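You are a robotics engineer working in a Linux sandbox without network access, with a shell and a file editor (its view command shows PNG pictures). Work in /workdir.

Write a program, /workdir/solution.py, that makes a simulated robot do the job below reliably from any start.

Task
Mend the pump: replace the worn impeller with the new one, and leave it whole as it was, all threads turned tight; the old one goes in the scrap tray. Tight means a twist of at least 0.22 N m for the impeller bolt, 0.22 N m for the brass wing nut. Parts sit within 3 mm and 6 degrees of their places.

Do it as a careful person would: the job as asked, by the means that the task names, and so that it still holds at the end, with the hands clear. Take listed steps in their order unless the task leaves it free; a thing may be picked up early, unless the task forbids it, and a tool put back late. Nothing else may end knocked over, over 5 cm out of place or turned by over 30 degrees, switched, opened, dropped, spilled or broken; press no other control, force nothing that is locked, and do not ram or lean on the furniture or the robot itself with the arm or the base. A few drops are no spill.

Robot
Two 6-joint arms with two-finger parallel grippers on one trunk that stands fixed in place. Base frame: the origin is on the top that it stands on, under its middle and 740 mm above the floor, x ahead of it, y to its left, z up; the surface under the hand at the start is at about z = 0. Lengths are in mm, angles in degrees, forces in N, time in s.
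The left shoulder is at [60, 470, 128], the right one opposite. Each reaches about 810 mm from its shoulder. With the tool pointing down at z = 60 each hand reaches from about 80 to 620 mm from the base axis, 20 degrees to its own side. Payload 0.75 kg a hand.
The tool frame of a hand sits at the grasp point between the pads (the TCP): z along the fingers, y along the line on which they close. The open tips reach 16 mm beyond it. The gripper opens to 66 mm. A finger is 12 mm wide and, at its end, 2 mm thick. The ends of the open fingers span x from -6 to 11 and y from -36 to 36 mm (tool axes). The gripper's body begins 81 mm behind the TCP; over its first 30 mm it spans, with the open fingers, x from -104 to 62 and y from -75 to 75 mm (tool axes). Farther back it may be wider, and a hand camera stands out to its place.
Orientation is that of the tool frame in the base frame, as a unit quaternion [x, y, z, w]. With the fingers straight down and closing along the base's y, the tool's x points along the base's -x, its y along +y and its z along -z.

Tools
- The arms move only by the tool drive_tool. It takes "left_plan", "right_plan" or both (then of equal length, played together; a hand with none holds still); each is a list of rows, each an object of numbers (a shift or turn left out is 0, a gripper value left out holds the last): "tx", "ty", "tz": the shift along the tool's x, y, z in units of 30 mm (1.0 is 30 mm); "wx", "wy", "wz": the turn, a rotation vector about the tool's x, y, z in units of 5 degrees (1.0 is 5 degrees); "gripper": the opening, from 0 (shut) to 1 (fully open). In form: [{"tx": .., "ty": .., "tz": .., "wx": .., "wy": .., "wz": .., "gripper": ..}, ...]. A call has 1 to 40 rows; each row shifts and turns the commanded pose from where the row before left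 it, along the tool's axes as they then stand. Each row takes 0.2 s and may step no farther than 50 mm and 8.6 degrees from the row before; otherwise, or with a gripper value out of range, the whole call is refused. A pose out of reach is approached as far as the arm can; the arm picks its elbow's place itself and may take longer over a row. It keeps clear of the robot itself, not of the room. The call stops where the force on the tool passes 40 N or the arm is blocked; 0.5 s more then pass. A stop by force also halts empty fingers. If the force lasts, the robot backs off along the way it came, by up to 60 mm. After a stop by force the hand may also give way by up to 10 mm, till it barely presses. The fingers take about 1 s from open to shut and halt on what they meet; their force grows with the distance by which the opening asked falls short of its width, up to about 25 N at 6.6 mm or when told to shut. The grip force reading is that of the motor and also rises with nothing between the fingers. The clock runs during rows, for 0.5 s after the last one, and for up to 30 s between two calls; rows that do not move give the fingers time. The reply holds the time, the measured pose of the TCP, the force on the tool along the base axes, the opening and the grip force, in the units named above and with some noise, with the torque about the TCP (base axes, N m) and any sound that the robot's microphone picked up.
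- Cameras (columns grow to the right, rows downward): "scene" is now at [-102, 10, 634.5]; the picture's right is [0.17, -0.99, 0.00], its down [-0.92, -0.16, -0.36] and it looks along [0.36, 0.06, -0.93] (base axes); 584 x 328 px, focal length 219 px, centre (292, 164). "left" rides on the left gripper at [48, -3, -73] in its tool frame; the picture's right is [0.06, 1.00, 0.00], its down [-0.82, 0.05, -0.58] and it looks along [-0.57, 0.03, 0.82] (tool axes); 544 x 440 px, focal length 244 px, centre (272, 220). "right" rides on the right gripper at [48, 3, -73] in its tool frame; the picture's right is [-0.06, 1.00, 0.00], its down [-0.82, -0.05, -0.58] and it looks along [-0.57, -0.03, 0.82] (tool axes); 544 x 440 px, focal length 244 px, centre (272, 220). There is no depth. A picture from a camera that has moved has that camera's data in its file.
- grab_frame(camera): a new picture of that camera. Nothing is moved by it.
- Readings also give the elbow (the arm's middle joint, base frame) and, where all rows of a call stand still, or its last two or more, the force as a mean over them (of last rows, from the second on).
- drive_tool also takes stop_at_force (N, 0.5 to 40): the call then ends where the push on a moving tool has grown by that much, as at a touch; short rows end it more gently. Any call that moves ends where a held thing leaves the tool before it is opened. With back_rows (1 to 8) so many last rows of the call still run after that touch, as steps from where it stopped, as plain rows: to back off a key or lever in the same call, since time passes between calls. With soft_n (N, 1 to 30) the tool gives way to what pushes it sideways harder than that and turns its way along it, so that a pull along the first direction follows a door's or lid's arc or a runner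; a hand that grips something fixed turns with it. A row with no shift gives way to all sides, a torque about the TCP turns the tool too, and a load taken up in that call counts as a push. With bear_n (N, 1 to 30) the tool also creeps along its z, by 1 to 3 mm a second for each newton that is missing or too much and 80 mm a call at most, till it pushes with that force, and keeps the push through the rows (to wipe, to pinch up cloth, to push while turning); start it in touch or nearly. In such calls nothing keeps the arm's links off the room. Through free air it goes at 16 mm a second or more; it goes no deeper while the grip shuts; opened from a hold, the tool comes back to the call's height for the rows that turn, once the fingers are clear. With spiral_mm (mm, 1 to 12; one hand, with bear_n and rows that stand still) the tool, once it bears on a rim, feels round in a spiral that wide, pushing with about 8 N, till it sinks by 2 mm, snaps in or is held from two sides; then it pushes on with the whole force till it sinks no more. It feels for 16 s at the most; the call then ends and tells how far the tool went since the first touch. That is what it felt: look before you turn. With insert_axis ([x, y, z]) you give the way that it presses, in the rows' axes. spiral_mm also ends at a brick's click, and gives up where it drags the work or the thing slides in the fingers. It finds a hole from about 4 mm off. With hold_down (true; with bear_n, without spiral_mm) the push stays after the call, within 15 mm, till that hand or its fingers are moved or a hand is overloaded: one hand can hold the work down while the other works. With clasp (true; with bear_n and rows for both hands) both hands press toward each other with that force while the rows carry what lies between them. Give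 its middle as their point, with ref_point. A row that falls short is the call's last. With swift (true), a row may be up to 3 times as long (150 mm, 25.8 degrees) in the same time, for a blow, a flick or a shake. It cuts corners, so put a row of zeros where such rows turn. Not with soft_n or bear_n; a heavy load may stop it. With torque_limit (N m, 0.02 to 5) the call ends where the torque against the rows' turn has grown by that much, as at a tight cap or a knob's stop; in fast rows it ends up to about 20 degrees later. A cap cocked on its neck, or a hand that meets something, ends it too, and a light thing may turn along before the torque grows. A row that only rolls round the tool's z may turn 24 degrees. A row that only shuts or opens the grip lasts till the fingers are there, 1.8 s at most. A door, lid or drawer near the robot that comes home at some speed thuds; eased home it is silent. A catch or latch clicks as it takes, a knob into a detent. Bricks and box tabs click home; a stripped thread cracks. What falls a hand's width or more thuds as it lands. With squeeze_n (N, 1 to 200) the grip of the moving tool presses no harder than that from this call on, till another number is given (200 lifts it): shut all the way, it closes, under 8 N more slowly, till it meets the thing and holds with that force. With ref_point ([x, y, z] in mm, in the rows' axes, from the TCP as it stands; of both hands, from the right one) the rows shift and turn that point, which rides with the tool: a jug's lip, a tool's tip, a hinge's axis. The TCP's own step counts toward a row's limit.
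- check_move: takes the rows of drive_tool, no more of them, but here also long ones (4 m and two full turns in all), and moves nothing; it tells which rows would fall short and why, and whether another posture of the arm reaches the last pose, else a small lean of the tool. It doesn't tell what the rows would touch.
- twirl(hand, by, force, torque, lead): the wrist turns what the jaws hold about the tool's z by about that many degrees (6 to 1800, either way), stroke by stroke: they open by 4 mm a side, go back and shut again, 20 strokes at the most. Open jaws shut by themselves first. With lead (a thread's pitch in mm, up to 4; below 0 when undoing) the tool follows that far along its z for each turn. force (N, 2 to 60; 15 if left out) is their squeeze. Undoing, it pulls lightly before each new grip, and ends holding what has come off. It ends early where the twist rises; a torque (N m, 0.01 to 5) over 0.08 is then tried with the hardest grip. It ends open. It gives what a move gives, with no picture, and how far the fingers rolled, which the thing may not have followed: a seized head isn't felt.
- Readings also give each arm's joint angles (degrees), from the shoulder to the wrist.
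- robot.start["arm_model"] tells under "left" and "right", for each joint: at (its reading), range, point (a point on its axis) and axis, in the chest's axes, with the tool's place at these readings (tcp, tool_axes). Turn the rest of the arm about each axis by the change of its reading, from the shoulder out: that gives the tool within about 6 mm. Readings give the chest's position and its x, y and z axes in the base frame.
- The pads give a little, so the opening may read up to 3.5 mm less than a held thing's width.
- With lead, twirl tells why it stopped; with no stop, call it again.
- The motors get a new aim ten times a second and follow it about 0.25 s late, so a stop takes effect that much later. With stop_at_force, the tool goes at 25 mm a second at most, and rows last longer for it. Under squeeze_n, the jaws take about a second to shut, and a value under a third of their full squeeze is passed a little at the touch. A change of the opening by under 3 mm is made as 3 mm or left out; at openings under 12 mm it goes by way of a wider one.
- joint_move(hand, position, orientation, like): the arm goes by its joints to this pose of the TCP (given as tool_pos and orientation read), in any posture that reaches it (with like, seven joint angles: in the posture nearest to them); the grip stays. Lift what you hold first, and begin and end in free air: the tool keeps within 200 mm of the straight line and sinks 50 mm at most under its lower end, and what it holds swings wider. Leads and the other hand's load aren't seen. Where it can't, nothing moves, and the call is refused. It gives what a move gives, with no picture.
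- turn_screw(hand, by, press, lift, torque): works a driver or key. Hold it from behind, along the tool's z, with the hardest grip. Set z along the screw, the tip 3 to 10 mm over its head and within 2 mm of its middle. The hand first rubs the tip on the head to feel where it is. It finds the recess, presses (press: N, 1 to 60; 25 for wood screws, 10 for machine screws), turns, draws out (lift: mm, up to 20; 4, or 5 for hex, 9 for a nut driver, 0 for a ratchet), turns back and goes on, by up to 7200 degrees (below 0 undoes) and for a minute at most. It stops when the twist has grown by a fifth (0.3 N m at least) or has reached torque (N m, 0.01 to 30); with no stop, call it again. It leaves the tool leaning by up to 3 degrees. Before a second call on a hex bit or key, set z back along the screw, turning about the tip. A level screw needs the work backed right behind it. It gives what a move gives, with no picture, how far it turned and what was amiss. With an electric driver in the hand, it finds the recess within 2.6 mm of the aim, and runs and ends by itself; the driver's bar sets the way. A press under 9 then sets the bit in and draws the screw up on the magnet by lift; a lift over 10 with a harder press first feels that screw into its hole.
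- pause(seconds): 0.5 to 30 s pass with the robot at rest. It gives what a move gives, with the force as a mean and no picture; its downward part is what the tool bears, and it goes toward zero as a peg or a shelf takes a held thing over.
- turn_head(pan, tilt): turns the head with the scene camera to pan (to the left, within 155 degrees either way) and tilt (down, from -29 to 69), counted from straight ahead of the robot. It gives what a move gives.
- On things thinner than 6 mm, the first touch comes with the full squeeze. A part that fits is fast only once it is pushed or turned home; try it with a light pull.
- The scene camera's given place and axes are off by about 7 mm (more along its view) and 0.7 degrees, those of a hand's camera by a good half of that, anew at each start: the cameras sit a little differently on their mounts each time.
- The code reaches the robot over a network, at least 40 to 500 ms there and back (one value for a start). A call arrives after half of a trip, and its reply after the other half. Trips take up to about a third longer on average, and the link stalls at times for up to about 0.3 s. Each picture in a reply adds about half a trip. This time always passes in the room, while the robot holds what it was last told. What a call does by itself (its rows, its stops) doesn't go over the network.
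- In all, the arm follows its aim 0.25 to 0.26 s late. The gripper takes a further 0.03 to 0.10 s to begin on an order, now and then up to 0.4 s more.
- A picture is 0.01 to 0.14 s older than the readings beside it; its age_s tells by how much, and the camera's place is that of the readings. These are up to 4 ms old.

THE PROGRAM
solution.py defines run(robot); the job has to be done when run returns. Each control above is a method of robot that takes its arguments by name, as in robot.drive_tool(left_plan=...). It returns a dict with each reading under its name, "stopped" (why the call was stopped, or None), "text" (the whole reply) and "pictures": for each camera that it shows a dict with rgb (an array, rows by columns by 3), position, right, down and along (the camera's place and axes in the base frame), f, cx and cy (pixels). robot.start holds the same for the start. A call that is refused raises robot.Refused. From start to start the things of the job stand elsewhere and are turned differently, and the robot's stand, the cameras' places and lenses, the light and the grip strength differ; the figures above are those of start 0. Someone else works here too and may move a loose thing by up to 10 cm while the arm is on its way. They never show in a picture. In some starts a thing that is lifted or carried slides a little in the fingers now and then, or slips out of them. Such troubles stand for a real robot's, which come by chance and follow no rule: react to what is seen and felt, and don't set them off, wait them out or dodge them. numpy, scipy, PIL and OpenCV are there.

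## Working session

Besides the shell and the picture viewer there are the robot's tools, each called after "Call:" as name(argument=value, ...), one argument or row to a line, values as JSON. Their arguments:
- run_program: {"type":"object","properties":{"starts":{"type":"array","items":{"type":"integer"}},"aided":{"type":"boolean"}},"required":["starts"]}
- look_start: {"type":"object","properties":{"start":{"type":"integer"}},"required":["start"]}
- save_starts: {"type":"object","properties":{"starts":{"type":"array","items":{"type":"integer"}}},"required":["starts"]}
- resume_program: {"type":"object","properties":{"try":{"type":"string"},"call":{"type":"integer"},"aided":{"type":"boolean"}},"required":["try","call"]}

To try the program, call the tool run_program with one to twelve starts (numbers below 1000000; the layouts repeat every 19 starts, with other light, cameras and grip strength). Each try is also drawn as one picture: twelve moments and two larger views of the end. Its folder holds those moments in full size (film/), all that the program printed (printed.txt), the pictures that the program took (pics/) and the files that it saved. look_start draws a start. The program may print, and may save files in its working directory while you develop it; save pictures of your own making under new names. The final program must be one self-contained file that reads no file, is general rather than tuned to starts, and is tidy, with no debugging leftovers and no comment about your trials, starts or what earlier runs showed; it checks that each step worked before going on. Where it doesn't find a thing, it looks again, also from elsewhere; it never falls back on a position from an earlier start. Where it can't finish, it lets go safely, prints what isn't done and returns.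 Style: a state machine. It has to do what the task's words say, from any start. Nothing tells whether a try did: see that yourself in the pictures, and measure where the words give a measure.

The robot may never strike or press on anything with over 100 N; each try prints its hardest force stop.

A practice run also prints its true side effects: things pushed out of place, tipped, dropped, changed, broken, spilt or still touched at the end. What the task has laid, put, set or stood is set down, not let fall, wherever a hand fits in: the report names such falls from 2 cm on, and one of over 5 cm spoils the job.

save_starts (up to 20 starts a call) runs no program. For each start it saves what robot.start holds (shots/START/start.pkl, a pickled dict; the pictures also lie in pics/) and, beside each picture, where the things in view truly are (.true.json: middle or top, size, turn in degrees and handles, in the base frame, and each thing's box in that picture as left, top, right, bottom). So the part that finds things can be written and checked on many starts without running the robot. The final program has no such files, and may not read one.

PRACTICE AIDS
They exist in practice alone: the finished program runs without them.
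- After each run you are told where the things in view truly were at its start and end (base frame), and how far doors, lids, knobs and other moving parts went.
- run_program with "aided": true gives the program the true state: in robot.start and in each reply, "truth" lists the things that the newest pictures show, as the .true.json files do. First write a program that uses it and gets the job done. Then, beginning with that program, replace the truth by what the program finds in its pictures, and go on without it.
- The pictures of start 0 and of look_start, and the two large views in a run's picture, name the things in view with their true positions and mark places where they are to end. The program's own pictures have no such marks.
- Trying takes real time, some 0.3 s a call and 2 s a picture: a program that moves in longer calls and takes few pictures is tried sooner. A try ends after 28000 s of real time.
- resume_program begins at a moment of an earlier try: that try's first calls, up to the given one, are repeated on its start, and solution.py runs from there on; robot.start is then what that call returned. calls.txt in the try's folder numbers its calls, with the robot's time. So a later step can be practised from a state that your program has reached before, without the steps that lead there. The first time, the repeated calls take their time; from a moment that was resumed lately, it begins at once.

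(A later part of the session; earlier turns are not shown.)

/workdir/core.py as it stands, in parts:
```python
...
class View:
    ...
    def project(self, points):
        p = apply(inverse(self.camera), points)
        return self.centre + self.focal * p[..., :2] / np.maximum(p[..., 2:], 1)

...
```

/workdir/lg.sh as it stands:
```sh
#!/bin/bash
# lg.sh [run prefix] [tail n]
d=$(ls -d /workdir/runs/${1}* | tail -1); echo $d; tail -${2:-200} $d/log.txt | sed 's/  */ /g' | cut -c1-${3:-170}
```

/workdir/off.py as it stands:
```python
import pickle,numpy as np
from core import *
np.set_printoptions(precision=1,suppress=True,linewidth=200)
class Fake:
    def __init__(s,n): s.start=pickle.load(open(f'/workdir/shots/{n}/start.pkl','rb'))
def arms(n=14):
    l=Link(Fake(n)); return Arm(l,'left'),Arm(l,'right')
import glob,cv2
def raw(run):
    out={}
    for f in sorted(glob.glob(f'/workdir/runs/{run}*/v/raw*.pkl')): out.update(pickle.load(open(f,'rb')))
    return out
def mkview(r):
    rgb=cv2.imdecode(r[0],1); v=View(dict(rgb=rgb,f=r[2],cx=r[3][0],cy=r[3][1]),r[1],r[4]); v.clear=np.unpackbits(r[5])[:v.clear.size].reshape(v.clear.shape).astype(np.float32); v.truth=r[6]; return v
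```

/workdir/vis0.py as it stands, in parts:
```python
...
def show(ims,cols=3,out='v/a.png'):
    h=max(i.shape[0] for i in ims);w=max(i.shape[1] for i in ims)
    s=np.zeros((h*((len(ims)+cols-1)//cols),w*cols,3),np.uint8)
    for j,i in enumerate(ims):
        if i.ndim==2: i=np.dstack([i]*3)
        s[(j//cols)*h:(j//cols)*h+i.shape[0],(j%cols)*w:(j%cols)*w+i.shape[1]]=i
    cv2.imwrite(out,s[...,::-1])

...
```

```bash
cd /workdir && cat src/d_parts.py
```

```text
# ---------------------------------------------------------------- the parts


class Part:
    """A loose part: how it is seen and gripped, where it was seen last, and how it sits in the hand if it is held."""

    GRIP_HEIGHT = 0.0       # of the pads above the part's origin
    PAD = np.zeros(3)       # the point of the hand that goes there
    LEAN = 0.0
    YAWS = range(0, 360, 15)
    OPENING, WIDTH = 52.0, 0.0
    COLOUR, RADIUS, MIDDLE, FILL = "brass", 0.0, 0.0, (0.0, 0.0)    # the patch of colour that it makes

    def __init__(self, name, arm, T):
        self.name, self.arm, self.pose = name, arm, T
        self.held = None

    def grasp(self, yaw):
        """The hand's pose in the part's frame."""
        return hand(UP * self.GRIP_HEIGHT, yaw, self.LEAN) @ pose(-self.PAD)

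    def is_gripped(self):
        return abs(self.arm.opening() - self.WIDTH) < 2.5

    def spot(self, view, span):
        """Finds the part roughly, by its colour, within a span of where it was."""
        T, fill = view.locate(self.COLOUR, self.pose[:3, 3] + UP * self.MIDDLE, span, self.RADIUS, 1 + span / 150)
        note('  spot', self.name, T[:3, 3], fill)  # DEV
        require(self.FILL[0] < fill < self.FILL[1], f"the {self.name} is not to be seen")
        self.pose = shift(z=-self.MIDDLE) @ T

    def see(self, view, span=5.0):
        """Finds the part exactly: in the hand, within a short span of where it was, or by its colour within a long one."""
        if self.held is not None:
            self.pose = self.arm.tool() @ self.held
        if span > 30:
            self.spot(view, span)
        T, share = self.align(view, min(span, 24), span > 30)
        note('  see', self.name, T[:3, 3], round(bearing(T[:3, 0])), round(tilt(T), 1), 'd', gap(self.pose, T)[:3], float(share))  # DEV
        require(share > 1, f"the {self.name} is not where it was expected")
        self.pose = T
        if self.held is not None:
            self.held = inverse(self.arm.tool()) @ T
        return T

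    def align(self, view, span, any_yaw):
        """Fits the part's shape. Gives its pose, and how well it matches (1 is just enough)."""
        raise NotImplementedError


class Strainer(Part):
    GRIP_HEIGHT, OPENING, WIDTH = 19.0, 66.0, 31.1
    COLOUR, RADIUS, MIDDLE, FILL = "grey", 82.0, -6.0, (0.55, 1.2)
    HEIGHT = 34.0

    def align(self, view, span, any_yaw):
        heights, yaws = np.linspace(-span / 2, span / 2, 5), range(-90, 90, 3) if any_yaw else range(-6, 7, 2)
        T = view.search_holes(HOLES, [shift(z=z) @ self.pose @ spin(yaw) for z in heights for yaw in yaws], span, 1.5)
        for _ in range(2):
            T, share = fit([(view, STRAINER)], T, [30, 30, 30, 5, 5, 5])
        return T, share / 0.42


class Nut(Part):
    GRIP_HEIGHT, OPENING, WIDTH = 18.5, 52.0, 14.6
    YAWS = (0, 180)
    RADIUS, MIDDLE, FILL = 22.0, 12.0, (0.12, 0.7)
    PITCH, HALF_TURNS, LAG = 1.25, 13, 26.0

    def align(self, view, span, any_yaw):
        yaws = range(-90, 90, 10) if self.held is None else range(-30, 31, 10)
        slack = [5, 5, 1.5, 0.3, 0.3, 30] if self.held is None else [5, 5, 1.5, 3, 3, 30]
        T, overlap = view.match(NUT, "brass", [self.pose @ spin(yaw) for yaw in yaws], slack)
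        return T, overlap / 0.7


class Impeller(Part):
    GRIP_HEIGHT, PAD, LEAN, OPENING, WIDTH = 16.5, np.array([4, 0, 11.5]), 22.0, 45.0, 25.3
    RADIUS, MIDDLE, FILL = 40.0, 6.0, (0.6, 1.25)

    def align(self, view, span, any_yaw):
        T = view.search(IMPELLER, [shift(z=z) @ self.pose for z in (-3, 0, 3)], span, 0.8)
        T, share = fit([(view, IMPELLER)], T, [5, 5, 4, 3, 3, 0.1] if self.held is not None else [5, 5, 4, 1, 1, 0.1])
        return T, share / 0.4


class WornImpeller(Impeller):
    COLOUR = "rust"


class Bolt(Part):
    GRIP_HEIGHT, OPENING, WIDTH = 4.0, 34.0, 18.4
    PITCH, HALF_TURNS, LAG = 1.0, 13, 0.0

    def align(self, view, span, any_yaw):
        T, share = fit([(view, COLLAR)], view.search(COLLAR, [self.pose], span, 0.5), [5, 5, 0.3, 0.1, 0.1, 0.1])
        return T, share / 0.5


class Key(Part):
    GRIP_HEIGHT, LEAN, OPENING, WIDTH = 106.5, 30.0, 45.0, 13.9
    YAWS = (0, 180)
    COLOUR, RADIUS, MIDDLE, FILL = "yellow", 42.0, 108.0, (0.07, 0.6)

    def align(self, view, span, any_yaw):
        if self.held is None:
            T, overlap = view.match(KEY_HANDLE, "brass", [self.pose], [9, 9, 1.5, 0.2, 0.2, 10])
            return T, overlap / 0.75
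        grip = self.pose @ shift(z=self.GRIP_HEIGHT)
        swings = [grip @ pose(turn=rot([a, b, 0])) @ shift(z=-self.GRIP_HEIGHT)
                  for a in np.arange(-5, 5.1, 0.5) for b in np.arange(-9, 9.1, 0.6)]
        return self.fit_shaft([view], view.search(view.facing(KEY_SHAFT, self.pose), swings, 0, 1), 0.5)

    def fit_shaft(self, views, T, slide):
        """Fits the shaft of the held key, which may swing about the grip and slide in it a little."""
        down = np.r_[0, 0, -self.GRIP_HEIGHT, np.zeros(7)]
        sights = [(view, view.facing(KEY_SHAFT, T) + down) for view in views]
        grip, share = fit(sights, T @ shift(z=self.GRIP_HEIGHT), [slide] * 3 + [4, 4, 0.1], (3, 2, 2, 1.5, 1.5))
        return grip @ shift(z=-self.GRIP_HEIGHT), share / 0.45


class Tray(Part):
    COLOUR, RADIUS, MIDDLE, FILL = "red", 68.0, 18.0, (0.6, 1.3)
```

```bash
cd /workdir && cat src/e_job.py
```

```text
# ---------------------------------------------------------------- the job


class Job:
    """The state machine. Each state is a method that gives the next state, or raises Trouble."""

    CRUISE = 215.0      # the height at which an empty hand clears everything
    OVER_STUDS = 170.0  # the height at which a carried part's foot does

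    def __init__(self, robot):
        self.link = Link(robot)
        self.left, self.right = self.arms = [Arm(self.link, side) for side in ("left", "right")]
        self.strainer = Strainer("strainer", self.left, shift(150, 0, STRAINER_TOP))
        self.key = Key("hex key", self.right, shift(150, 0, KEY_TIP))
        self.new = Impeller("new impeller", self.right, shift(150, 0, 0))
        self.tray = Tray("scrap tray", self.right, shift(150, 0, TRAY_FLOOR))
        self.worn = WornImpeller("worn impeller", self.right, None)
        self.bolt = Bolt("impeller bolt", self.left, None)
        self.nuts = [Nut(f"{arm.side} wing nut", arm, None) for arm in self.arms]
        self.nut = self.nuts[0]
        self.pump = self.key_home = self.wood = self.leaflet = None
        self.scene_error = np.zeros(3)
        self.parking, self.seats = {}, {}
        self.closing = False

    # ---- looking

    def scene(self):
        picture = self.link.picture("scene")
        view = View(picture, pose(-self.scene_error) @ camera_pose(picture), self.wood)
        self.wood = view.wood
        return view

    def spot_from_above(self, parts):
        """Finds parts anywhere on the bench with the head's camera, turning the head if need be."""
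        for pan in (None, 0, -25, 25):
            if pan is not None:
                self.link.call("turn_head", pan=pan, tilt=66)
            view = self.scene()
            try:
                for part in parts:
                    part.pose = shift(150, 0, part.pose[2, 3])
                    part.spot(view, 360)
                return view
            except Trouble as trouble:
                complaint = trouble
        raise complaint

    def find(self, part, span=12, arm=None):
        """Finds a part with a hand's camera, near its last place or else farther off."""
        view = (arm or part.arm).view()
        try:
            return part.see(view, span)
        except Trouble:
            return part.see(view, 130)

    def obstacles(self):
        """What stands on the bench, as upright cylinders (x, y, radius, top)."""
        things = [POLE, (*self.pump[:2, 3], 86, 150), (*apply(self.pump, [-30, -100, 0])[:2], 22, 125),
                  (*self.tray.pose[:2, 3], 80, 30), *self.leaflet]
        things += [(*arm.shoulder[:2], *size) for arm in self.arms for size in ((110, 20), (65, 180))]
        things += [(*apply(self.key_home, [x, 0, 0])[:2], 14, 122) for x in (-26, 0, 26)]
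        return np.array(things, float)

    def choose_parking(self, view):
        """Free places on the bench, near the pump, for the strainer and the nuts."""
        grid = level_grid((-100, 520), (-560, 560), 0, 4)
        self.leaflet = [(x, y, 10, 265) for x, y, _ in grid[::5, ::5][
            cv2.blur(view.chart("paper", grid), (5, 5))[::5, ::5] > 0.6]]
        taken = cv2.medianBlur((view.chart("wood", grid) < 0.5).astype(np.uint8), 3) | (apart(grid, self.pump[:3, 3]) < 115)
        room = 4 * cv2.distanceTransform(np.pad(1 - taken, 1), cv2.DIST_L2, 5)[1:-1, 1:-1]
        for part, need in ((self.strainer, 90), (self.nuts[0], 45), (self.nuts[1], 45)):
            reach = apart(grid, part.arm.shoulder)
            usable = (room > need) & (reach > 190) & (reach < 470) & (grid[..., 0] > 40)
            require(usable.any(), f"there is no room for the {part.name}")
            score = np.minimum(room, 110) - 0.1 * apart(grid, self.pump[:3, 3])
            self.parking[part] = grid[usable][np.argmax(score[usable])]
            room = np.minimum(room, apart(grid, self.parking[part]) - 45)
            room[apart(grid, self.parking[part]) < 135] = 0
        note('parking', *self.parking.values())  # DEV

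    # ---- handling

    def rest(self, arm):
        arm.travel(hand([230, arm.sign * 450, 320], 0), self.CRUISE)

    def best_pose(self, arm, candidates, hover):
        """Of hand poses that would all do, the one in reach that keeps clearest of things and is easiest on the arm."""
        obstacles, rated = self.obstacles(), []
        for T in candidates:
            postures = [arm.posture(shift(z=z) @ T) for z in (0, hover)]
            if all(q is not None for q in postures):
                rated.append((min(arm.clearance(T, obstacles), 25) - 0.05 * abs(postures[0][5]), len(rated), T))
        require(rated, f"a place is out of the {arm.side} arm's reach")
        note('  best', float(max(rated)[0]), round(bearing(-max(rated)[2][:3, 0])))  # DEV
        return max(rated)[2]

    def reach_for(self, part, yaw=None):
        """Brings the open hand round a part, following it if it has been moved."""
        arm = part.arm
        arm.grip(part.OPENING)
        for _ in range(4):
            before = levelled(part.pose)
            yaws = part.YAWS if yaw is None else [yaw - bearing(before[:3, 0])]
            grasp = self.best_pose(arm, [before @ part.grasp(turn) for turn in yaws], 50)
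            nearby = apart(arm.tool()[:3, 3], grasp[:3, 3]) < 25
            arm.travel(shift(z=50) @ grasp, 0 if nearby else self.CRUISE)
            change = gap(before, levelled(self.find(part)))
            if np.linalg.norm(change[:2]) < 10 and (yaw is not None or abs(change[5]) < 10):
                break
        if yaw is None:
            grasp = nudge(grasp, np.r_[0, 0, 0, 0, 0, change[5]])
        goal = part.pose[:3, 3] + UP * part.GRIP_HEIGHT
        arm.move(pose(goal + UP * 22 - grasp[:3, :3] @ part.PAD, grasp[:3, :3]))
        goal = part.see(arm.view())[:3, 3] + UP * part.GRIP_HEIGHT
        require(arm.glide(part.PAD, goal, near=3) < 3, f"the hand does not get down to the {part.name}")

    def close_on(self, part):
        part.arm.grip(0)
        require(part.is_gripped(), f"the fingers have missed the {part.name}")

    def take_hold(self, part):
        """Grips the part that the hand is round, and notes how it sits in the fingers."""
        self.close_on(part)
        if part is not self.key:
            part.see(part.arm.view())
        part.held = inverse(part.arm.tool()) @ levelled(part.pose)

    def lift(self, part, by):
        """Draws the held part straight up. Gives whether it came."""
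        arm = part.arm
        short = arm.glide(part.held[:3, 3], apply(arm.tool(), part.held[:3, 3]) + UP * by, near=-9)
        require(part.is_gripped(), f"the {part.name} has slipped out of the fingers")
        return short < 3

    def pick(self, part, lift):
        if part.held is None:
            self.reach_for(part)
            self.take_hold(part)
            require(self.lift(part, lift), f"the {part.name} does not come up")

    def carry(self, part, goals, hover, foot=0.0):
        """Carries the held part over the handiest of the goals, and looks how it sits in the hand by then."""
        arm = part.arm
        target = self.best_pose(arm, [goal @ inverse(part.held) for goal in goals], hover)
        nearby = apart(arm.tool()[:3, 3], target[:3, 3]) < 15
        arm.travel(shift(z=hover) @ target, 0 if nearby else self.OVER_STUDS + foot + (target[2, 3] - goals[0][2, 3]))
        require(part.is_gripped(), f"the {part.name} has slipped out of the fingers")
        return part.see(arm.view())

    def lower(self, part, place, near=6.0, force=3.0):
        """Lowers the held part until it rests, which has to be at the height of the place."""
        short = part.arm.glide(part.held[:3, 3], place, beyond=8, force=force, near=near)
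        require(short < 3.5, f"the {part.name} stops {short:.0f} mm above its place")

    def release(self, part):
        arm = part.arm
        part.pose, part.held = levelled(arm.tool() @ part.held), None
        arm.grip(part.OPENING)
        arm.move(shift(z=45) @ arm.tool(), pace=15)

    @staticmethod
    def any_way_round(place):
        return [upright(place, yaw) for yaw in range(0, 360, 15)]

    def on_pump(self, x, z):
        return at_height(self.pump @ shift(x), z)

    # ---- turning threads by hand

    def first_yaw(self, part):
        """The hand's yaw at the clockwise end of its strokes, which keep its overhang away from the trunk."""
        return part.arm.azimuth(part.pose[:3, 3]) - 90 + 30 * part.arm.sign

    def regrip(self, part, turn, rise):
        """Opens the fingers, rolls back and follows the thread."""
        arm = part.arm
        arm.grip(part.OPENING)
        arm.roll(turn)
        part.pose = shift(z=rise) @ part.pose
        goal = part.pose[:3, 3] + UP * part.GRIP_HEIGHT
        if not -1.8 < arm.tool()[2, 3] - goal[2] < 1.0:
            arm.glide(part.PAD, goal)
        self.close_on(part)

    def unscrew(self, part, first_turn):
        """Spins a part off its thread by half turns, and draws it off once it is free. Gives whether it came."""
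        arm = part.arm
        self.close_on(part)
        arm.roll(first_turn)
        for strokes in range(1, part.HALF_TURNS + 7):
            self.regrip(part, -180, part.PITCH / 2 * (strokes <= part.HALF_TURNS))
            arm.roll(180)
            note('  undo', strokes, arm.twist(), arm.opening(), arm.tool()[:3, 3] - part.pose[:3, 3])  # DEV
            if strokes >= part.HALF_TURNS and (strokes - part.HALF_TURNS) % 2 == 0:
                part.held = inverse(arm.tool()) @ upright(part.pose[:3, 3], bearing(-arm.tool()[:3, 0]) - part.LAG)
                if self.lift(part, 16):
                    return True
                part.held = None
                arm.push(-6 * UP)
        return False

    def screw_down(self, part, limit):
        """Spins a part that stands on its thread down by half turns, until the twist has grown by the limit."""
        arm = part.arm
        for strokes in range(part.HALF_TURNS + 10):
            if strokes:
                self.regrip(part, 180, -part.PITCH / 2 * (strokes <= part.HALF_TURNS))
            stopped = arm.roll(-180, 20 if strokes < part.HALF_TURNS - 3 else 8, torque_limit=limit)
            note('  screw', strokes, arm.twist(), arm.opening(), arm.tool()[:3, 3] - part.pose[:3, 3], arm.read('contact_force'), self.truth(part))  # DEV
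            if stopped:
                return strokes
        return None

    def truth(self, part): return ''  # DEV

    # ---- the key

    def key_at(self, tip, yaw):
        return upright(tip, yaw) @ inverse(self.key.held)

    def key_yaws(self):
        """The yaws through which the right hand can swing the key over the bolt."""
        top = self.on_pump(0, BOLT_TOP)[:3, 3]
        yaws = [yaw for yaw in self.right.azimuth(top) + np.arange(-20, 56, 5)
                if self.right.posture(self.key_at(top + UP * 35, yaw)) is not None]
        require(len(yaws) > 8, "the key cannot be swung far enough")
        return yaws

    def sight_key(self):
        """Finds the bolt and the key's tip with both hands' cameras. Gives the bolt's top as the right arm has it."""
        views, tops = [arm.view() for arm in self.arms], []
        for view in views:
            self.bolt.pose = self.on_pump(0, BOLT_TOP)
            tops.append(self.bolt.see(view, 6)[:3, 3])
        views[0].camera = pose(tops[1] - tops[0]) @ views[0].camera
        T = self.right.tool() @ self.key.held
        T = views[0].search(views[0].facing(KEY_SHAFT, T), [shift(z=z) @ T for z in np.arange(-3, 3.1, 0.5)], 0, 1) @ np.eye(4)
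        T, share = self.key.fit_shaft(views, T, 1.5)
        note('  sight', T[:3, 3] - tops[1], 'd', gap(self.right.tool() @ self.key.held, T), float(share))  # DEV
        require(share > 1, "the key's tip is not to be seen")
        self.key.held = inverse(self.right.tool()) @ T
        return tops[1]

    def swing_key(self, yaws, wanted):
        """Sets the key on the bolt and swings it through the yaws under a light push, so that it drops in where it fits.

        Ends early at the wanted twist. Gives how far the key turned in the socket, and the most twist beyond friction."""
        arm, key, top = self.right, self.key, self.on_pump(0, BOLT_TOP)[:3, 3]
        way = np.sign(yaws[1] - yaws[0])
        arm.travel(self.key_at(top + UP * 28, yaws[0]), self.OVER_STUDS + key.GRIP_HEIGHT)
        self.left.grip(66)
        self.left.travel(hand(top + [-35, 60, 55], -60, 45), self.CRUISE)
        arm.glide(key.held[:3, 3], top + UP * 9, near=-3)
        top = self.sight_key()
        short = arm.glide(key.held[:3, 3], top, beyond=6, near=9)
        self.rest(self.left)
        require(-5.2 < short < 1.5, "the key has missed the socket")
        turned, twists = 0.0, []
        for yaw in np.arange(yaws[0], yaws[-1], 4 * way) + 4 * way:
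            arm.move(self.key_at(top - UP * 6.5, yaw), rest=2)
            depth = top[2] - apply(arm.tool(), key.held[:3, 3])[2]
            twists.append(way * arm.twist())
            note('  swing', round(yaw), apply(arm.tool(), key.held[:3, 3]) - top, twists[-1], self.truth(self.bolt))  # DEV
            require(key.is_gripped() and depth < 5.5, "the key has slipped")
            turned += 4 * (depth > 2.3)
            if twists[-1] > wanted or way > 0 and turned > 45:
                break
        arm.move(self.key_at(top - UP * 4, yaw - 5 * way))
        require(self.lift(key, 16), "the key sticks in the socket")
        return turned, max(twists)

    # ---- states

    def look_over_bench(self):
        for arm in self.arms:
            arm.grip(66)
            self.rest(arm)
        view = self.spot_from_above([self.strainer, self.key, self.new, self.tray])
        studs = view.locate("brass", self.strainer.pose[:3, 3] + UP * 14, 2, 72)[0]
        self.pump, self.key_home = upright(self.strainer.pose[:3, 3], bearing(studs[:3, 0]) % 180), self.key.pose
        note('pump yaw', bearing(self.pump[:3, 0]))  # DEV
        self.choose_parking(view)
        return self.calibrate_cameras

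    def calibrate_cameras(self):
        for arm, place in ((self.left, self.parking[self.strainer]), (self.right, self.parking[self.nuts[1]])):
            for turn in (0, -30, 30, -60):
                arm.travel(hand(place + UP * 150 - 80 * heading(arm.azimuth(place) + turn) * 0.5, arm.azimuth(place) + turn), self.CRUISE)
                if arm.find_mount():
                    break
            else:
                raise Trouble(f"the {arm.side} camera does not show its fingers")
            self.rest(arm)
        return self.survey_pump

    def survey_pump(self):
        survey, roughly = Survey(self.arms), self.pump[:3, 3]
        for arm in self.arms[::-1]:
            for back, rise, yaw, lean in ((90, 90, 90, 15), (50, 60, 30, 10)):
                arm.travel(hand(self.pump[:3, 3] + [0, arm.sign * back, rise], -arm.sign * yaw, lean), self.CRUISE)
                self.strainer.pose = self.pump
                seen = self.find(self.strainer, 30 if back > 50 else 10, arm)
                self.pump = survey.add(arm, seen @ spin(180 * (seen[1, 0] < 0)))
            self.rest(arm)
        self.scene_error = self.scene_error + roughly - self.pump[:3, 3]
        view = self.spot_from_above([self.key, self.new, self.tray])
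        self.key.pose = self.key_home = upright(self.key.pose[:3, 3], wrap(bearing(self.key.pose[:3, 0]), 180))
        self.choose_parking(view)
        return self.undo_nut

    def undo_nut(self):
        nut, arm = self.nut, self.nut.arm
        nut.pose = self.on_pump(arm.sign * STUD, STRAINER_TOP)
        arm.grip(nut.OPENING)
        first = self.first_yaw(nut)
        arm.travel(hand(nut.pose[:3, 3] + UP * 65, first + 90), self.CRUISE)
        start = first + (bearing(nut.see(arm.view())[:3, 0]) + 20 - first) % 180
        self.reach_for(nut, start - 20)
        require(self.unscrew(nut, first + 180 - start + 20), f"the {nut.name} does not come off")
        return self.park_nut

    def park_nut(self):
        nut = self.nut
        self.pick(nut, 16)
        self.carry(nut, self.any_way_round(self.parking[nut]), 25)
        self.lower(nut, self.parking[nut])
        self.release(nut)
        nut.see(nut.arm.view())
        self.rest(nut.arm)
        if nut is self.nuts[0]:
            self.nut = self.nuts[1]
            return self.undo_nut
        return self.lift_strainer

    def lift_strainer(self):
        strainer = self.strainer
        strainer.pose = self.pump
        self.reach_for(strainer, -90)
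        self.take_hold(strainer)
        self.seats[strainer] = levelled(strainer.pose)
        require(self.lift(strainer, 25), "the strainer does not come up")
        return self.park_strainer

    def park_strainer(self):
        strainer = self.strainer
        place = self.parking[strainer] + UP * strainer.HEIGHT
        self.pick(strainer, 10)
        self.carry(strainer, [upright(place, bearing(self.pump[:3, 0]))], 25, strainer.HEIGHT)
        self.lower(strainer, place)
        self.release(strainer)
        strainer.see(self.left.view())
        self.rest(self.left)
        return self.take_key

    def take_key(self):
        key, arm = self.key, self.right
        self.reach_for(key)
        self.key_home = key.pose = key.pose @ spin(180 * (key.pose[:3, 0] @ arm.tool()[:3, 0] > 0))
        self.take_hold(key)
        require(self.lift(key, 45), "the key sticks in its block")
        arm.move(shift(z=45) @ arm.tool(), rest=2)
        key.see(arm.view())
        return self.tighten_bolt if self.closing else self.loosen_bolt

    def loosen_bolt(self):
        turned = 0.0
        for _ in range(4):
            turned = self.swing_key(self.key_yaws(), 0.9)[0]
            if turned > 35:
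                return self.return_key
        raise Trouble("the key does not turn the bolt")

    def tighten_bolt(self):
        for _ in range(5):
            if self.swing_key(self.key_yaws()[::-1], 0.55)[1] > 0.55:
                return self.return_key
        raise Trouble("the bolt does not get tight")

    def return_key(self):
        key, arm = self.key, self.right
        mouth = at_height(self.key_home, BLOCK_TOP)
        self.carry(key, [mouth], 40)
        view = arm.view()
        mouth, share = fit([(view, KEY_HOLE)], view.search(KEY_HOLE, [mouth], 9, 0.5), [5, 5, 0.3, 0.1, 0.1, 0.1])
        note('  hole', gap(self.key_home, mouth), float(share))  # DEV
        require(share > 0.5, "the key's hole is not to be seen")
        require(arm.glide(key.held[:3, 3], mouth[:3, 3], beyond=8) < -5, "the key misses its hole")
        self.lower(key, at_height(mouth, KEY_TIP)[:3, 3], near=0)
        self.release(key)
        key.pose = self.key_home
        key.see(arm.view())
        self.rest(arm)
        return self.seat_strainer if self.closing else self.undo_bolt

    def undo_bolt(self):
        bolt = self.bolt
        bolt.pose = self.on_pump(0, BOLT_TOP)
        self.reach_for(bolt, self.first_yaw(bolt))
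        self.seats[bolt] = bolt.pose
        require(self.unscrew(bolt, 180), "the bolt does not come out")
        self.rest(self.left)
        return self.scrap_worn_impeller

    def scrap_worn_impeller(self):
        worn, arm = self.worn, self.right
        self.spot_from_above([self.tray])
        worn.pose = self.on_pump(0, IMPELLER_SEAT)
        self.reach_for(worn, arm.azimuth(worn.pose[:3, 3]))
        self.take_hold(worn)
        self.seats[worn] = worn.pose
        require(self.lift(worn, 30), "the worn impeller does not come off")
        self.carry(worn, self.any_way_round(self.tray.pose[:3, 3]), 45)
        self.lower(worn, self.tray.pose[:3, 3], near=2)
        self.release(worn)
        worn.see(arm.view())
        self.rest(arm)
        return self.seat_new_impeller

    def seat_new_impeller(self):
        new, arm, seat = self.new, self.right, self.seats[self.worn][:3, 3]
        self.spot_from_above([new])
        self.pick(new, 15)
        yaw = arm.azimuth(seat) - bearing(-arm.tool()[:3, 0]) + bearing((arm.tool() @ new.held)[:3, 0])
        self.carry(new, [upright(seat, yaw)], 45)
        self.lower(new, seat, near=22, force=5)
        self.release(new)
        require(np.linalg.norm(new.see(arm.view())[:3, 3] - seat) < 3, "the new impeller does not sit on the shaft")
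        self.rest(arm)
        return self.start_bolt

    def start_bolt(self):
        bolt, arm = self.bolt, self.left
        seat = self.seats[bolt][:3, 3] + UP * bolt.PITCH * bolt.HALF_TURNS / 2
        arm.travel(hand(seat + UP * 32, self.first_yaw(bolt) + 180), self.CRUISE)
        bolt.see(arm.view())
        self.lower(bolt, seat, near=9)
        bolt.pose, bolt.held = pose(seat), None
        require(self.screw_down(bolt, 0.06) is not None, "the bolt does not run down")
        arm.grip(bolt.OPENING)
        arm.move(shift(z=45) @ arm.tool(), pace=15)
        self.rest(arm)
        self.closing = True
        return self.take_key

    def seat_strainer(self):
        strainer, seat = self.strainer, self.seats[self.strainer]
        self.pick(strainer, 10)
        self.carry(strainer, [seat, seat @ spin(180)], 35, strainer.HEIGHT)
        self.lower(strainer, seat[:3, 3], near=18, force=5)
        self.release(strainer)
        require(np.linalg.norm(strainer.see(self.left.view())[:3, 3] - seat[:3, 3]) < 3, "the strainer does not sit")
        self.nut = self.nuts[0]
        return self.start_nut

    def start_nut(self):
        nut, arm = self.nut, self.nut.arm
        self.pick(nut, 16)
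        nut.pose = self.on_pump(arm.sign * STUD, STRAINER_TOP)
        arm.travel(hand(nut.pose[:3, 3] + UP * 52, self.first_yaw(nut) + 180), self.CRUISE)
        view = arm.view()
        self.strainer.pose = self.pump
        seat = apply(self.strainer.see(view), [arm.sign * STUD, 0, nut.PITCH * nut.HALF_TURNS / 2])
        nut.see(view)
        self.lower(nut, seat, near=8)
        nut.pose, nut.held = pose(seat), None
        require(self.screw_down(nut, 0.12) is not None, f"the {nut.name} does not run down")
        return self.tighten_nut

    def tighten_nut(self):
        nut, arm = self.nut, self.nut.arm
        for _ in range(12):
            arm.roll(-3)
            note('  tight', arm.twist(), arm.opening(), arm.angles()[5], self.truth(nut))  # DEV
            if -arm.twist() > 0.5:
                break
        arm.roll(10)
        arm.grip(nut.OPENING)
        arm.move(shift(z=45) @ arm.tool(), pace=15)
        self.rest(arm)
        if nut is self.nuts[0]:
            self.nut = self.nuts[1]
            return self.start_nut
        return None

    def run(self, state=None):
        state = state or self.look_over_bench
        while state is not None:
            self.checkpoint(state)  # DEV
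            try:
                state = state()
            except Trouble as trouble:
                print(f"{state.__name__}: {trouble}")
                return

    def checkpoint(self, state): pass  # DEV


def run(robot):
    Job(robot).run()
```

```bash
cd /workdir; cat vis0.py | head -40; ./lg.sh 046 80
```

```text
import numpy as np, cv2, pickle
from scipy.spatial.transform import Rotation as Rot
np.set_printoptions(precision=2, suppress=True, linewidth=200)
def camof(pic):
    R=np.array([pic['right'],pic['down'],pic['along']],float).T
    u,s,vt=np.linalg.svd(R); return np.array(pic['position'],float),u@vt
def proj(P,C,R,pic):
    q=(np.asarray(P,float)-C)@R
    return np.stack([pic['cx']+pic['f']*q[...,0]/q[...,2],pic['cy']+pic['f']*q[...,1]/q[...,2]],-1)
def rect(pic,C,R,c,z,half=100,res=0.4):
    g=np.arange(-half,half,res)
    X,Y=np.meshgrid(-g,-g,indexing='ij')
    P=np.stack([c[0]+X,c[1]+Y,np.full_like(X,z)],-1)
    uv=proj(P,C,R,pic).astype(np.float32)
    return cv2.remap(pic['rgb'],uv[...,0],uv[...,1],cv2.INTER_CUBIC)
def show(ims,cols=3,out='v/a.png'):
    h=max(i.shape[0] for i in ims);w=max(i.shape[1] for i in ims)
    s=np.zeros((h*((len(ims)+cols-1)//cols),w*cols,3),np.uint8)
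    for j,i in enumerate(ims):
        if i.ndim==2: i=np.dstack([i]*3)
        s[(j//cols)*h:(j//cols)*h+i.shape[0],(j%cols)*w:(j%cols)*w+i.shape[1]]=i
    cv2.imwrite(out,s[...,::-1])

def circle(r,z,n,c=(0,0),sign=0,a0=0,a1=360):
    a=np.radians(a0+(np.arange(n)+.5)*(a1-a0)/n)
    P=np.stack([c[0]+r*np.cos(a),c[1]+r*np.sin(a),np.full(n,float(z))],1)
    N=np.stack([np.cos(a),np.sin(a),np.zeros(n)],1)
    T=np.stack([-np.sin(a),np.cos(a),np.zeros(n)],1)
    return np.hstack([P,T,N,np.full((n,1),sign)])
def holes(rr=(26.4,37.6,49)):
    H=[]
    for r,n in zip(rr,(12,18,22)):
        for i in range(n):
            if n==22 and i%11==0: continue
            a=2*np.pi*i/n+np.pi/2; H.append((r*np.cos(a),r*np.sin(a)))
    return np.array(H)
def strainer(rr=(26.4,37.6,49),rh=2.75,R=82):
    return np.vstack([circle(rh,0,8,c,1) for c in holes(rr)]+[circle(R,0,120,sign=1)])
def prep(pic,s=0.7):
    return cv2.GaussianBlur(np.log(pic['rgb'].astype(np.float32)+12),(0,0),s)
/workdir/runs/046_start14
== start_bolt call 691 t 940.8
 see impeller bolt [195.95 50.22 165.13] 47 1.2 d [ 0.59 1.38 -0.03] 1.32
 glide 23 5.5 17.5 [[-0.0, 0.1, -0.4, -0.4, -0.3], [0.4, 0.5, 0.4, 0.4, 0.4], [1.6, 0.8, -0.1, -0.1, -0.1]]
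 screw 0 -0.03 18.4 [-0. -0.39 3.25] [-0.5 3.7 10.3] [([190.0, 50.0, 125.0], 128.0, 0)]
 glide 13 5.8 4.2 [[-1.1, -1.5, -0.8, -0.6, -0.3], [0.6, 0.5, 0.4, 0.3, 0.3], [-4.8, -4.3, -2.1, -1.0, -0.3]]
 screw 1 0.04 18.5 [-0.98 -1.45 4.1 ] [-2.7 6.6 -2.9] [([190.0, 50.0, 125.0], -51.0, 0)]
 glide 4 4.9 4.9 [[0.7, 0.7, 0.7, 0.8], [-1.8, -1.4, -0.6, -0.5], [1.1, 1.1, 0.8, 0.3]]
 screw 2 -0.05 18.5 [-0.19 -0.86 2.89] [-0.2 -2.1 1. ] [([190.0, 50.0, 124.0], 129.0, 0)]
 screw 3 -0.03 18.5 [-0.77 -1.45 2.8 ] [-2.1 0.7 0.1] [([190.0, 50.0, 124.0], -51.0, 0)]
 screw 4 -0.02 18.5 [-1.26 -1.94 3.19] [-1.1 -3.9 0.3] [([190.0, 50.0, 123.0], 128.0, 0)]
 screw 5 -0.03 18.5 [-0.87 -1.33 3.68] [-1.3 3.2 0.1] [([190.0, 50.0, 123.0], -51.0, 0)]
 screw 6 -0.06 18.5 [-1.08 -1.64 4.2 ] [ 2.8 -12.3 4.2] [([190.0, 50.0, 122.0], 129.0, 0)]
 screw 7 -0.02 18.5 [-1.29 -1.93 4.37] [-1.1 -2.7 0.8] [([190.0, 50.0, 122.0], -51.0, 0)]
 screw 8 -0.04 18.5 [-1.19 -1.84 4.78] [-2.1 -5. 0.8] [([190.0, 50.0, 121.0], 129.0, 0)]
 glide 7 3.9 3.9 [[-0.0, 0.4, 0.8, 1.5, 1.2], [0.3, 0.3, 0.3, 0.5, 0.4], [1.6, 1.6, 1.5, 1.3, -0.0]]
 STOP stopped in row 3 (left hand): the torque grew by the amount asked; the commanded pose is now the measured one
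 screw 9 0.05 18.5 [ 0.21 -0.53 3.29] [ 0. -0.8 1.3] [([190.0, 50.0, 121.0], 118.0, 0)]
== take_key call 786 t 1078.7
 best -0.57 -1
 see hex key [ 267.29 -185.01 4.41] -1 1.5 d [-0.57 -0.29 1.07] 1.29
 see hex key [ 267.12 -184.96 4.71] -1 1.4 d [-0.17 0.06 0.31] 1.28
 glide 13 5.8 4.3 [[0.3, 0.5, -0.8, -0.9, -0.3], [-0.4, -0.4, -0.6, -0.6, 0.2], [4.2, 3.3, 1.6, 1.3, -0.9]]
 glide 21 8.55 8.2 [[-0.8, 0.1, 0.3, 0.5, -0.4], [0.3, 0.3, 0.5, 0.5, 0.3], [-11.6, -8.4, -6.0, -2.5, 0.9]]
 see hex key [ 259.14 -183.17 95.24] -1 4.0 d [-5.2 0.39 0.25] 2.22
== tighten_bolt call 826 t 1116.7
 glide 7 7.8 7.0 [[-0.3, -0.3, 0.2, 0.6, -0.5], [-0.8, -0.8, -0.9, -0.6, 0.5], [12.0, 7.8, 3.0, 1.5, -2.3]]
 see impeller bolt [190.53 55.85 130.98] 90 0.0 d [-2.18 5.44 -0.02] 1.53
 see impeller bolt [186.36 52.34 131. ] 90 0.0 d [-6.34 1.94 0. ] 0.59
end call 837 t 1136.4
```

```bash
cd /workdir && ./lg.sh 044 120; ./lg.sh 045 60
```

```text
/workdir/runs/044_start14
== take_key call 302 t 479.9
 best 2.49 -2
 see hex key [ 261.77 -183.79 4.43] -1 1.5 d [-2.92 -2.96 0.43] 1.31
 see hex key [ 259.76 -183.26 6.07] -1 1.4 d [-2.01 0.52 1.64] 1.3
 glide 12 6.0 5.0 [[0.3, 0.5, -0.8, -0.9, -0.7], [-0.1, 0.3, -0.3, -0.4, 0.0], [3.5, 2.8, 1.2, 0.8, -0.6]]
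 glide 21 8.6 8.9 [[1.4, 1.0, 0.1, -0.4, -0.3], [-0.4, -0.5, -0.4, -0.4, -0.2], [-11.3, -8.6, -5.8, -1.7, 0.9]]
 see hex key [ 260.51 -184.35 97.27] 0 2.5 d [ 2.68 -1.2 0.08] 2.22
== loosen_bolt call 341 t 516.6
 glide 6 6.7 6.4 [[0.1, 0.2, 0.4, 0.2, -0.3], [-1.2, -0.5, -0.4, 0.6, 0.4], [14.5, 11.7, 9.4, 5.1, 0.6]]
 see impeller bolt [193.84 49.57 131.02] 90 0.0 d [ 1.13 -0.83 0.02] 1.27
 see impeller bolt [192.19 48.83 131.02] 90 0.0 d [-0.52 -1.57 0.02] 1.27
 sight [1. 2.04 7.66] d [ 0.98 0.63 -1.96 0.22 -0.99 0. ] 1.36
 glide 14 6.6 10.9 [[0.3, 0.2, 0.1, 0.2, 0.1], [-0.8, -1.0, -0.9, -0.9, -0.8], [-0.3, -0.4, -0.4, -0.4, -0.4]]
 swing 60 [ 0.13 2.24 -0.52] 0.06 [([190.0, 50.0, 120.0], -90.0, 0)]
 swing 64 [-0.07 2.27 -0.49] 0.05 [([190.0, 50.0, 120.0], -90.0, 0)]
 swing 68 [-0.32 1.16 -0.52] -0.0 [([190.0, 50.0, 120.0], -90.0, 0)]
 swing 72 [-0.42 1.59 -0.61] 0.06 [([190.0, 50.0, 120.0], -90.0, 0)]
 swing 76 [-0.47 1.4 -0.69] 0.01 [([190.0, 50.0, 120.0], -90.0, 0)]
 swing 80 [ 0.54 3.65 -1.03] 0.02 [([190.0, 50.0, 120.0], -90.0, 0)]
 swing 84 [ 0.32 2.96 -1.26] -0.01 [([190.0, 50.0, 120.0], -90.0, 0)]
 swing 88 [-0.24 1.75 -3.36] 0.07 [([190.0, 50.0, 120.0], -90.0, 0)]
 swing 92 [-0.36 1.73 -3.34] 0.07 [([190.0, 50.0, 120.0], -90.0, 0)]
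 swing 96 [ 0.54 3.07 -3.73] 0.12 [([190.0, 50.0, 120.0], -90.0, 0)]
 swing 100 [ 0.69 3.22 -3.8 ] 0.19 [([190.0, 50.0, 120.0], -88.0, 0)]
 swing 104 [ 0.56 0.84 -3.69] 0.31 [([190.0, 50.0, 120.0], -85.0, 0)]
 swing 108 [ 0.48 0.78 -3.62] 0.24 [([190.0, 50.0, 120.0], -81.0, 0)]
 swing 112 [ 0.43 0.75 -3.67] 0.23 [([190.0, 50.0, 120.0], -77.0, 0)]
 swing 116 [ 0.16 1.21 -3.57] 0.19 [([190.0, 50.0, 120.0], -72.0, 0)]
 swing 120 [-0.65 2.81 -3.83] 0.13 [([190.0, 50.0, 120.0], -66.0, 0)]
 swing 124 [ 0.1 1.05 -4.77] 0.2 [([190.0, 50.0, 120.0], -63.0, 0)]
 swing 128 [ 0.24 0.6 -4.75] 0.21 [([190.0, 50.0, 120.0], -59.0, 0)]
 swing 132 [ 0.23 0.49 -4.78] 0.2 [([190.0, 50.0, 120.0], -55.0, 0)]
 glide 5 9.65 9.3 [[0.0, -1.6, -1.0, -0.4, 0.4], [0.0, -0.9, -1.1, -1.1, -0.8], [-16.0, -15.4, -8.9, -2.3, 3.8]]
== return_key call 408 t 585.5
 best 20.17 -2
 see hex key [ 262.55 -182.2 77.93] -1 2.7 d [ 4.41 -0.57 0.12] 2.22
 hole [ 1.16 -2.09 33.92 -0. 0. 0. ] 0.67
 glide 29 5.9 7.8 [[0.2, -0.1, -0.0, -0.3, -0.2], [0.0, -0.0, -0.2, -0.1, -0.5], [-4.5, -5.2, -6.5, -7.2, -7.8]]
 glide 15 7.25 13.6 [[1.1, 1.6, 2.0, 2.2, 2.6], [-0.6, -0.9, -1.1, -0.9, -1.2], [3.8, 3.2, 2.7, 2.4, 2.3]]
 see hex key [ 267.86 -184.73 3.33] -1 1.6 d [ 8.1 -1.46 -2.74] 1.28
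== undo_bolt call 457 t 638.9
 best -12.5 -132
 see impeller bolt [193.81 51.7 131.02] 90 0.0 d [1.1 1.29 0.02] 1.17
 see impeller bolt [194.15 51.26 131.06] 90 0.0 d [ 0.34 -0.44 0.04] 1.07
 glide 19 4.4 4.7 [[-0.6, -0.4, 0.1, 0.5, 1.1], [0.2, 0.1, 0.1, 0.1, -0.0], [1.4, 1.2, 1.0, 0.8, 0.6]]
 undo 1 0.1 18.4 [0.11 0.02 4.84]
 undo 2 0.04 18.4 [-0.27 -0.27 4.43]
 undo 3 -0.0 18.4 [-0.6 -0.98 4.39]
 undo 4 0.04 18.4 [ 0.39 -0.24 4. ]
 undo 5 -0.0 18.4 [-0.01 -0.26 3.7 ]
 undo 6 0.05 18.4 [-0.09 -0.39 2.69]
 undo 7 0.09 18.5 [ 0.56 -0.11 8.08]
 undo 8 0.04 18.4 [-0.7 -0.96 3.79]
 undo 9 0.05 18.4 [-0.38 -0.74 5.48]
 undo 10 0.04 18.5 [-0.19 -0.44 6.11]
 undo 11 0.01 18.5 [-0.72 -0.23 4.95]
 undo 12 -0.0 18.5 [-0.23 -0.91 6.74]
 undo 13 0.07 18.5 [-0.6 -0.28 4.08]
 glide 8 5.65 5.1 [[-3.5, -2.6, -1.2, -0.4, -0.7], [-0.2, -0.0, -0.1, -0.0, 0.2], [-14.1, -9.1, -4.8, -1.2, 1.1]]
== scrap_worn_impeller call 552 t 792.6
 spot scrap tray [ 74.52 -278.39 22. ] 1.04
 best -20.78 76
 see worn impeller [191.97 49.08 99.74] 90 0.5 d [-0.73 -1.33 1.74] 2.0
 see worn impeller [191.96 49.23 100.19] 90 0.6 d [-0.01 0.15 0.45] 1.94
 glide 20 3.9 4.5 [[-0.3, -0.1, -0.2, 0.3, -0.2], [0.3, 0.3, 0.3, 0.2, 0.2], [1.5, 1.1, 1.0, 0.8, -0.9]]
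 see worn impeller [191.89 49.34 99.62] 90 0.7 d [-0.06 0.12 -0.58] 1.96
 glide 16 7.5 8.1 [[0.1, 0.6, -0.1, 0.2, -0.2], [-0.3, -0.1, -0.1, -0.1, 0.0], [-8.1, -5.6, -4.5, -2.0, 0.0]]
 best -22.82 -104
end call 594 t 833.0
/workdir/runs/045_start14
== scrap_worn_impeller call 552 t 792.6
 spot scrap tray [ 74.49 -278.35 22. ] 1.04
 best -20.78 76
 see worn impeller [192.04 49.17 99.86] 90 0.7 d [-0.67 -1.23 1.86] 2.16
 see worn impeller [192.1 49.27 99.89] 90 0.6 d [0.06 0.09 0.03] 1.91
 glide 22 3.65 4.3 [[-0.2, -0.1, 0.2, 0.5, -0.1], [0.2, 0.3, 0.3, 0.4, 0.4], [2.0, 1.7, 1.6, 1.3, -0.3]]
 see worn impeller [191.95 49.09 99.75] 90 0.7 d [-0.15 -0.18 -0.14] 1.96
 glide 17 8.7 8.7 [[1.2, -0.3, -0.2, -0.5, 0.4], [0.3, 0.0, 0.0, -0.0, 0.1], [-5.3, -5.3, -3.9, -1.9, 2.5]]
 best 1.93 106
 see worn impeller [ 73.59 -278.07 48.45] 120 1.3 d [-0.11 0.15 -0.05] 2.03
 glide 22 6.9 17.6 [[0.0, 0.1, 0.6, 1.2, 1.4], [0.1, 0.2, 0.1, -0.0, -0.1], [1.5, 0.5, 0.2, -0.3, -0.3]]
 see worn impeller [ 74.76 -277.22 3.27] 120 0.5 d [ 0.1 -0.24 -0.47] 1.79
== seat_new_impeller call 624 t 870.6
 spot new impeller [ 129.88 -123.47 6. ] 0.97
 best 23.0 60
 see new impeller [ 125.24 -127.01 0.01] 150 0.4 d [-4.64 -3.55 0.01] 1.97
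 see new impeller [ 125.05 -127.49 1.45] 150 0.4 d [-0.18 -0.48 1.45] 1.91
 glide 11 6.15 5.3 [[-0.5, -0.2, -0.1, -0.1, -0.2], [0.0, -0.2, 0.0, 0.1, -0.1], [5.4, 4.4, 3.1, 2.2, 0.1]]
 see new impeller [ 125.27 -127.29 0.67] 150 0.5 d [ 0.22 0.2 -0.78] 1.81
 glide 12 12.0 12.0 [[-2.2, -0.7, 0.2, 0.1, -0.2], [-0.3, 0.2, 0.3, 0.2, 0.2], [-9.1, -6.9, -4.1, -1.4, 1.2]]
 best -18.9 75
 see new impeller [192.39 48.61 140.93] 165 1.2 d [0.01 0.22 0.43] 1.82
 glide 33 3.7 13.2 [[0.1, -0.0, 0.1, 0.1, 0.5], [-0.0, 0.1, 0.1, 0.1, 0.1], [1.6, 0.6, 0.3, 0.3, 0.1]]
 see new impeller [191.84 49.14 99.56] 165 0.8 d [-0.19 -0.49 -0.34] 1.91
== start_bolt call 691 t 940.8
 see impeller bolt [192.53 49.33 163.46] 47 0.5 d [ 0.41 1.53 -0.06] 1.24
 glide 20 5.15 13.9 [[0.2, 0.1, 0.5, 0.5, 0.6], [-0.5, -0.5, -0.4, -0.4, -0.4], [3.4, 3.1, 2.2, 1.8, 1.8]]
 screw 0 -0.05 18.4 [0.58 0.34 3.5 ] [-0.6 5.9 3.1] [([190.0, 50.0, 126.0], 132.0, 0)]
 screw 1 -0.04 18.5 [-1.08 -1.08 4.67] [ 3.9 -18.2 0.3] [([190.0, 50.0, 125.0], -50.0, 0)]
 screw 2 -0.04 18.5 [-0.98 -1.38 2.8 ] [-1.6 5. -0.3] [([190.0, 50.0, 125.0], 130.0, 0)]
 screw 3 -0.06 18.5 [-0.9 -1.42 4.88] [ 1.3 -8.5 -2.4] [([190.0, 50.0, 124.0], -51.0, 0)]
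 screw 4 -0.06 18.4 [ 0.19 -0.16 5.98] [-2.4 5.7 0.3] [([190.0, 50.0, 124.0], 132.0, 0)]
 screw 5 -0.04 18.4 [-0.29 -0.48 5.09] [-2.4 2.8 0.7] [([190.0, 50.0, 123.0], -48.0, 0)]
 screw 6 -0.07 18.5 [-0.58 -0.51 3.28] [ 2. -10.8 -0.1] [([190.0, 50.0, 123.0], 132.0, 0)]
 screw 7 -0.02 18.5 [-1.28 -1.4 3.98] [-0.1 -5. -3.9] [([190.0, 50.0, 122.0], -45.0, 0)]
 screw 8 -0.07 18.5 [-0.88 -1.18 2.49] [-3.4 8.8 -0.8] [([190.0, 50.0, 122.0], 135.0, 0)]
 screw 9 -0.02 18.4 [-0.68 -0.95 5.38] [-0.7 2. -5.3] [([190.0, 50.0, 121.0], -44.0, 0)]
end call 777 t 1062.6
```

```bash
cd /workdir && export OMP_NUM_THREADS=1 && cat > t60.py <<'E'
from off import *
from vis0 import show
ims=[]
for run in ('044','046'):
    R=raw(run)
    for n,r in R.items():
        v=mkview(r)
        if not v.truth: continue
        b=[t for t in v.truth if t['name'].endswith('bolt')]
        if v.rgb.shape[0]<400: continue
        c=np.array([192.5,50,126.])
        if run=='046' and n<700: c[2]=158
        d=np.linalg.norm(v.camera[:3,3]-c)
        uv=v.project(c)
        if d<200 and 0<uv[0]<544 and 0<uv[1]<440:
            h=int(30*244/d); im=np.pad(v.rgb,((h,h),(h,h),(0,0)))[int(uv[1]):int(uv[1])+2*h,int(uv[0]):int(uv[0])+2*h][::-1,::-1]
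            im=cv2.resize(im,(300,300),interpolation=cv2.INTER_CUBIC); cv2.putText(im,f'{run}:{n} d{d:.0f}',(4,16),0,.5,(255,0,0),1); ims.append(im)
print(len(ims)); show(ims,4)
E
python3 t60.py
```

```text
10
```

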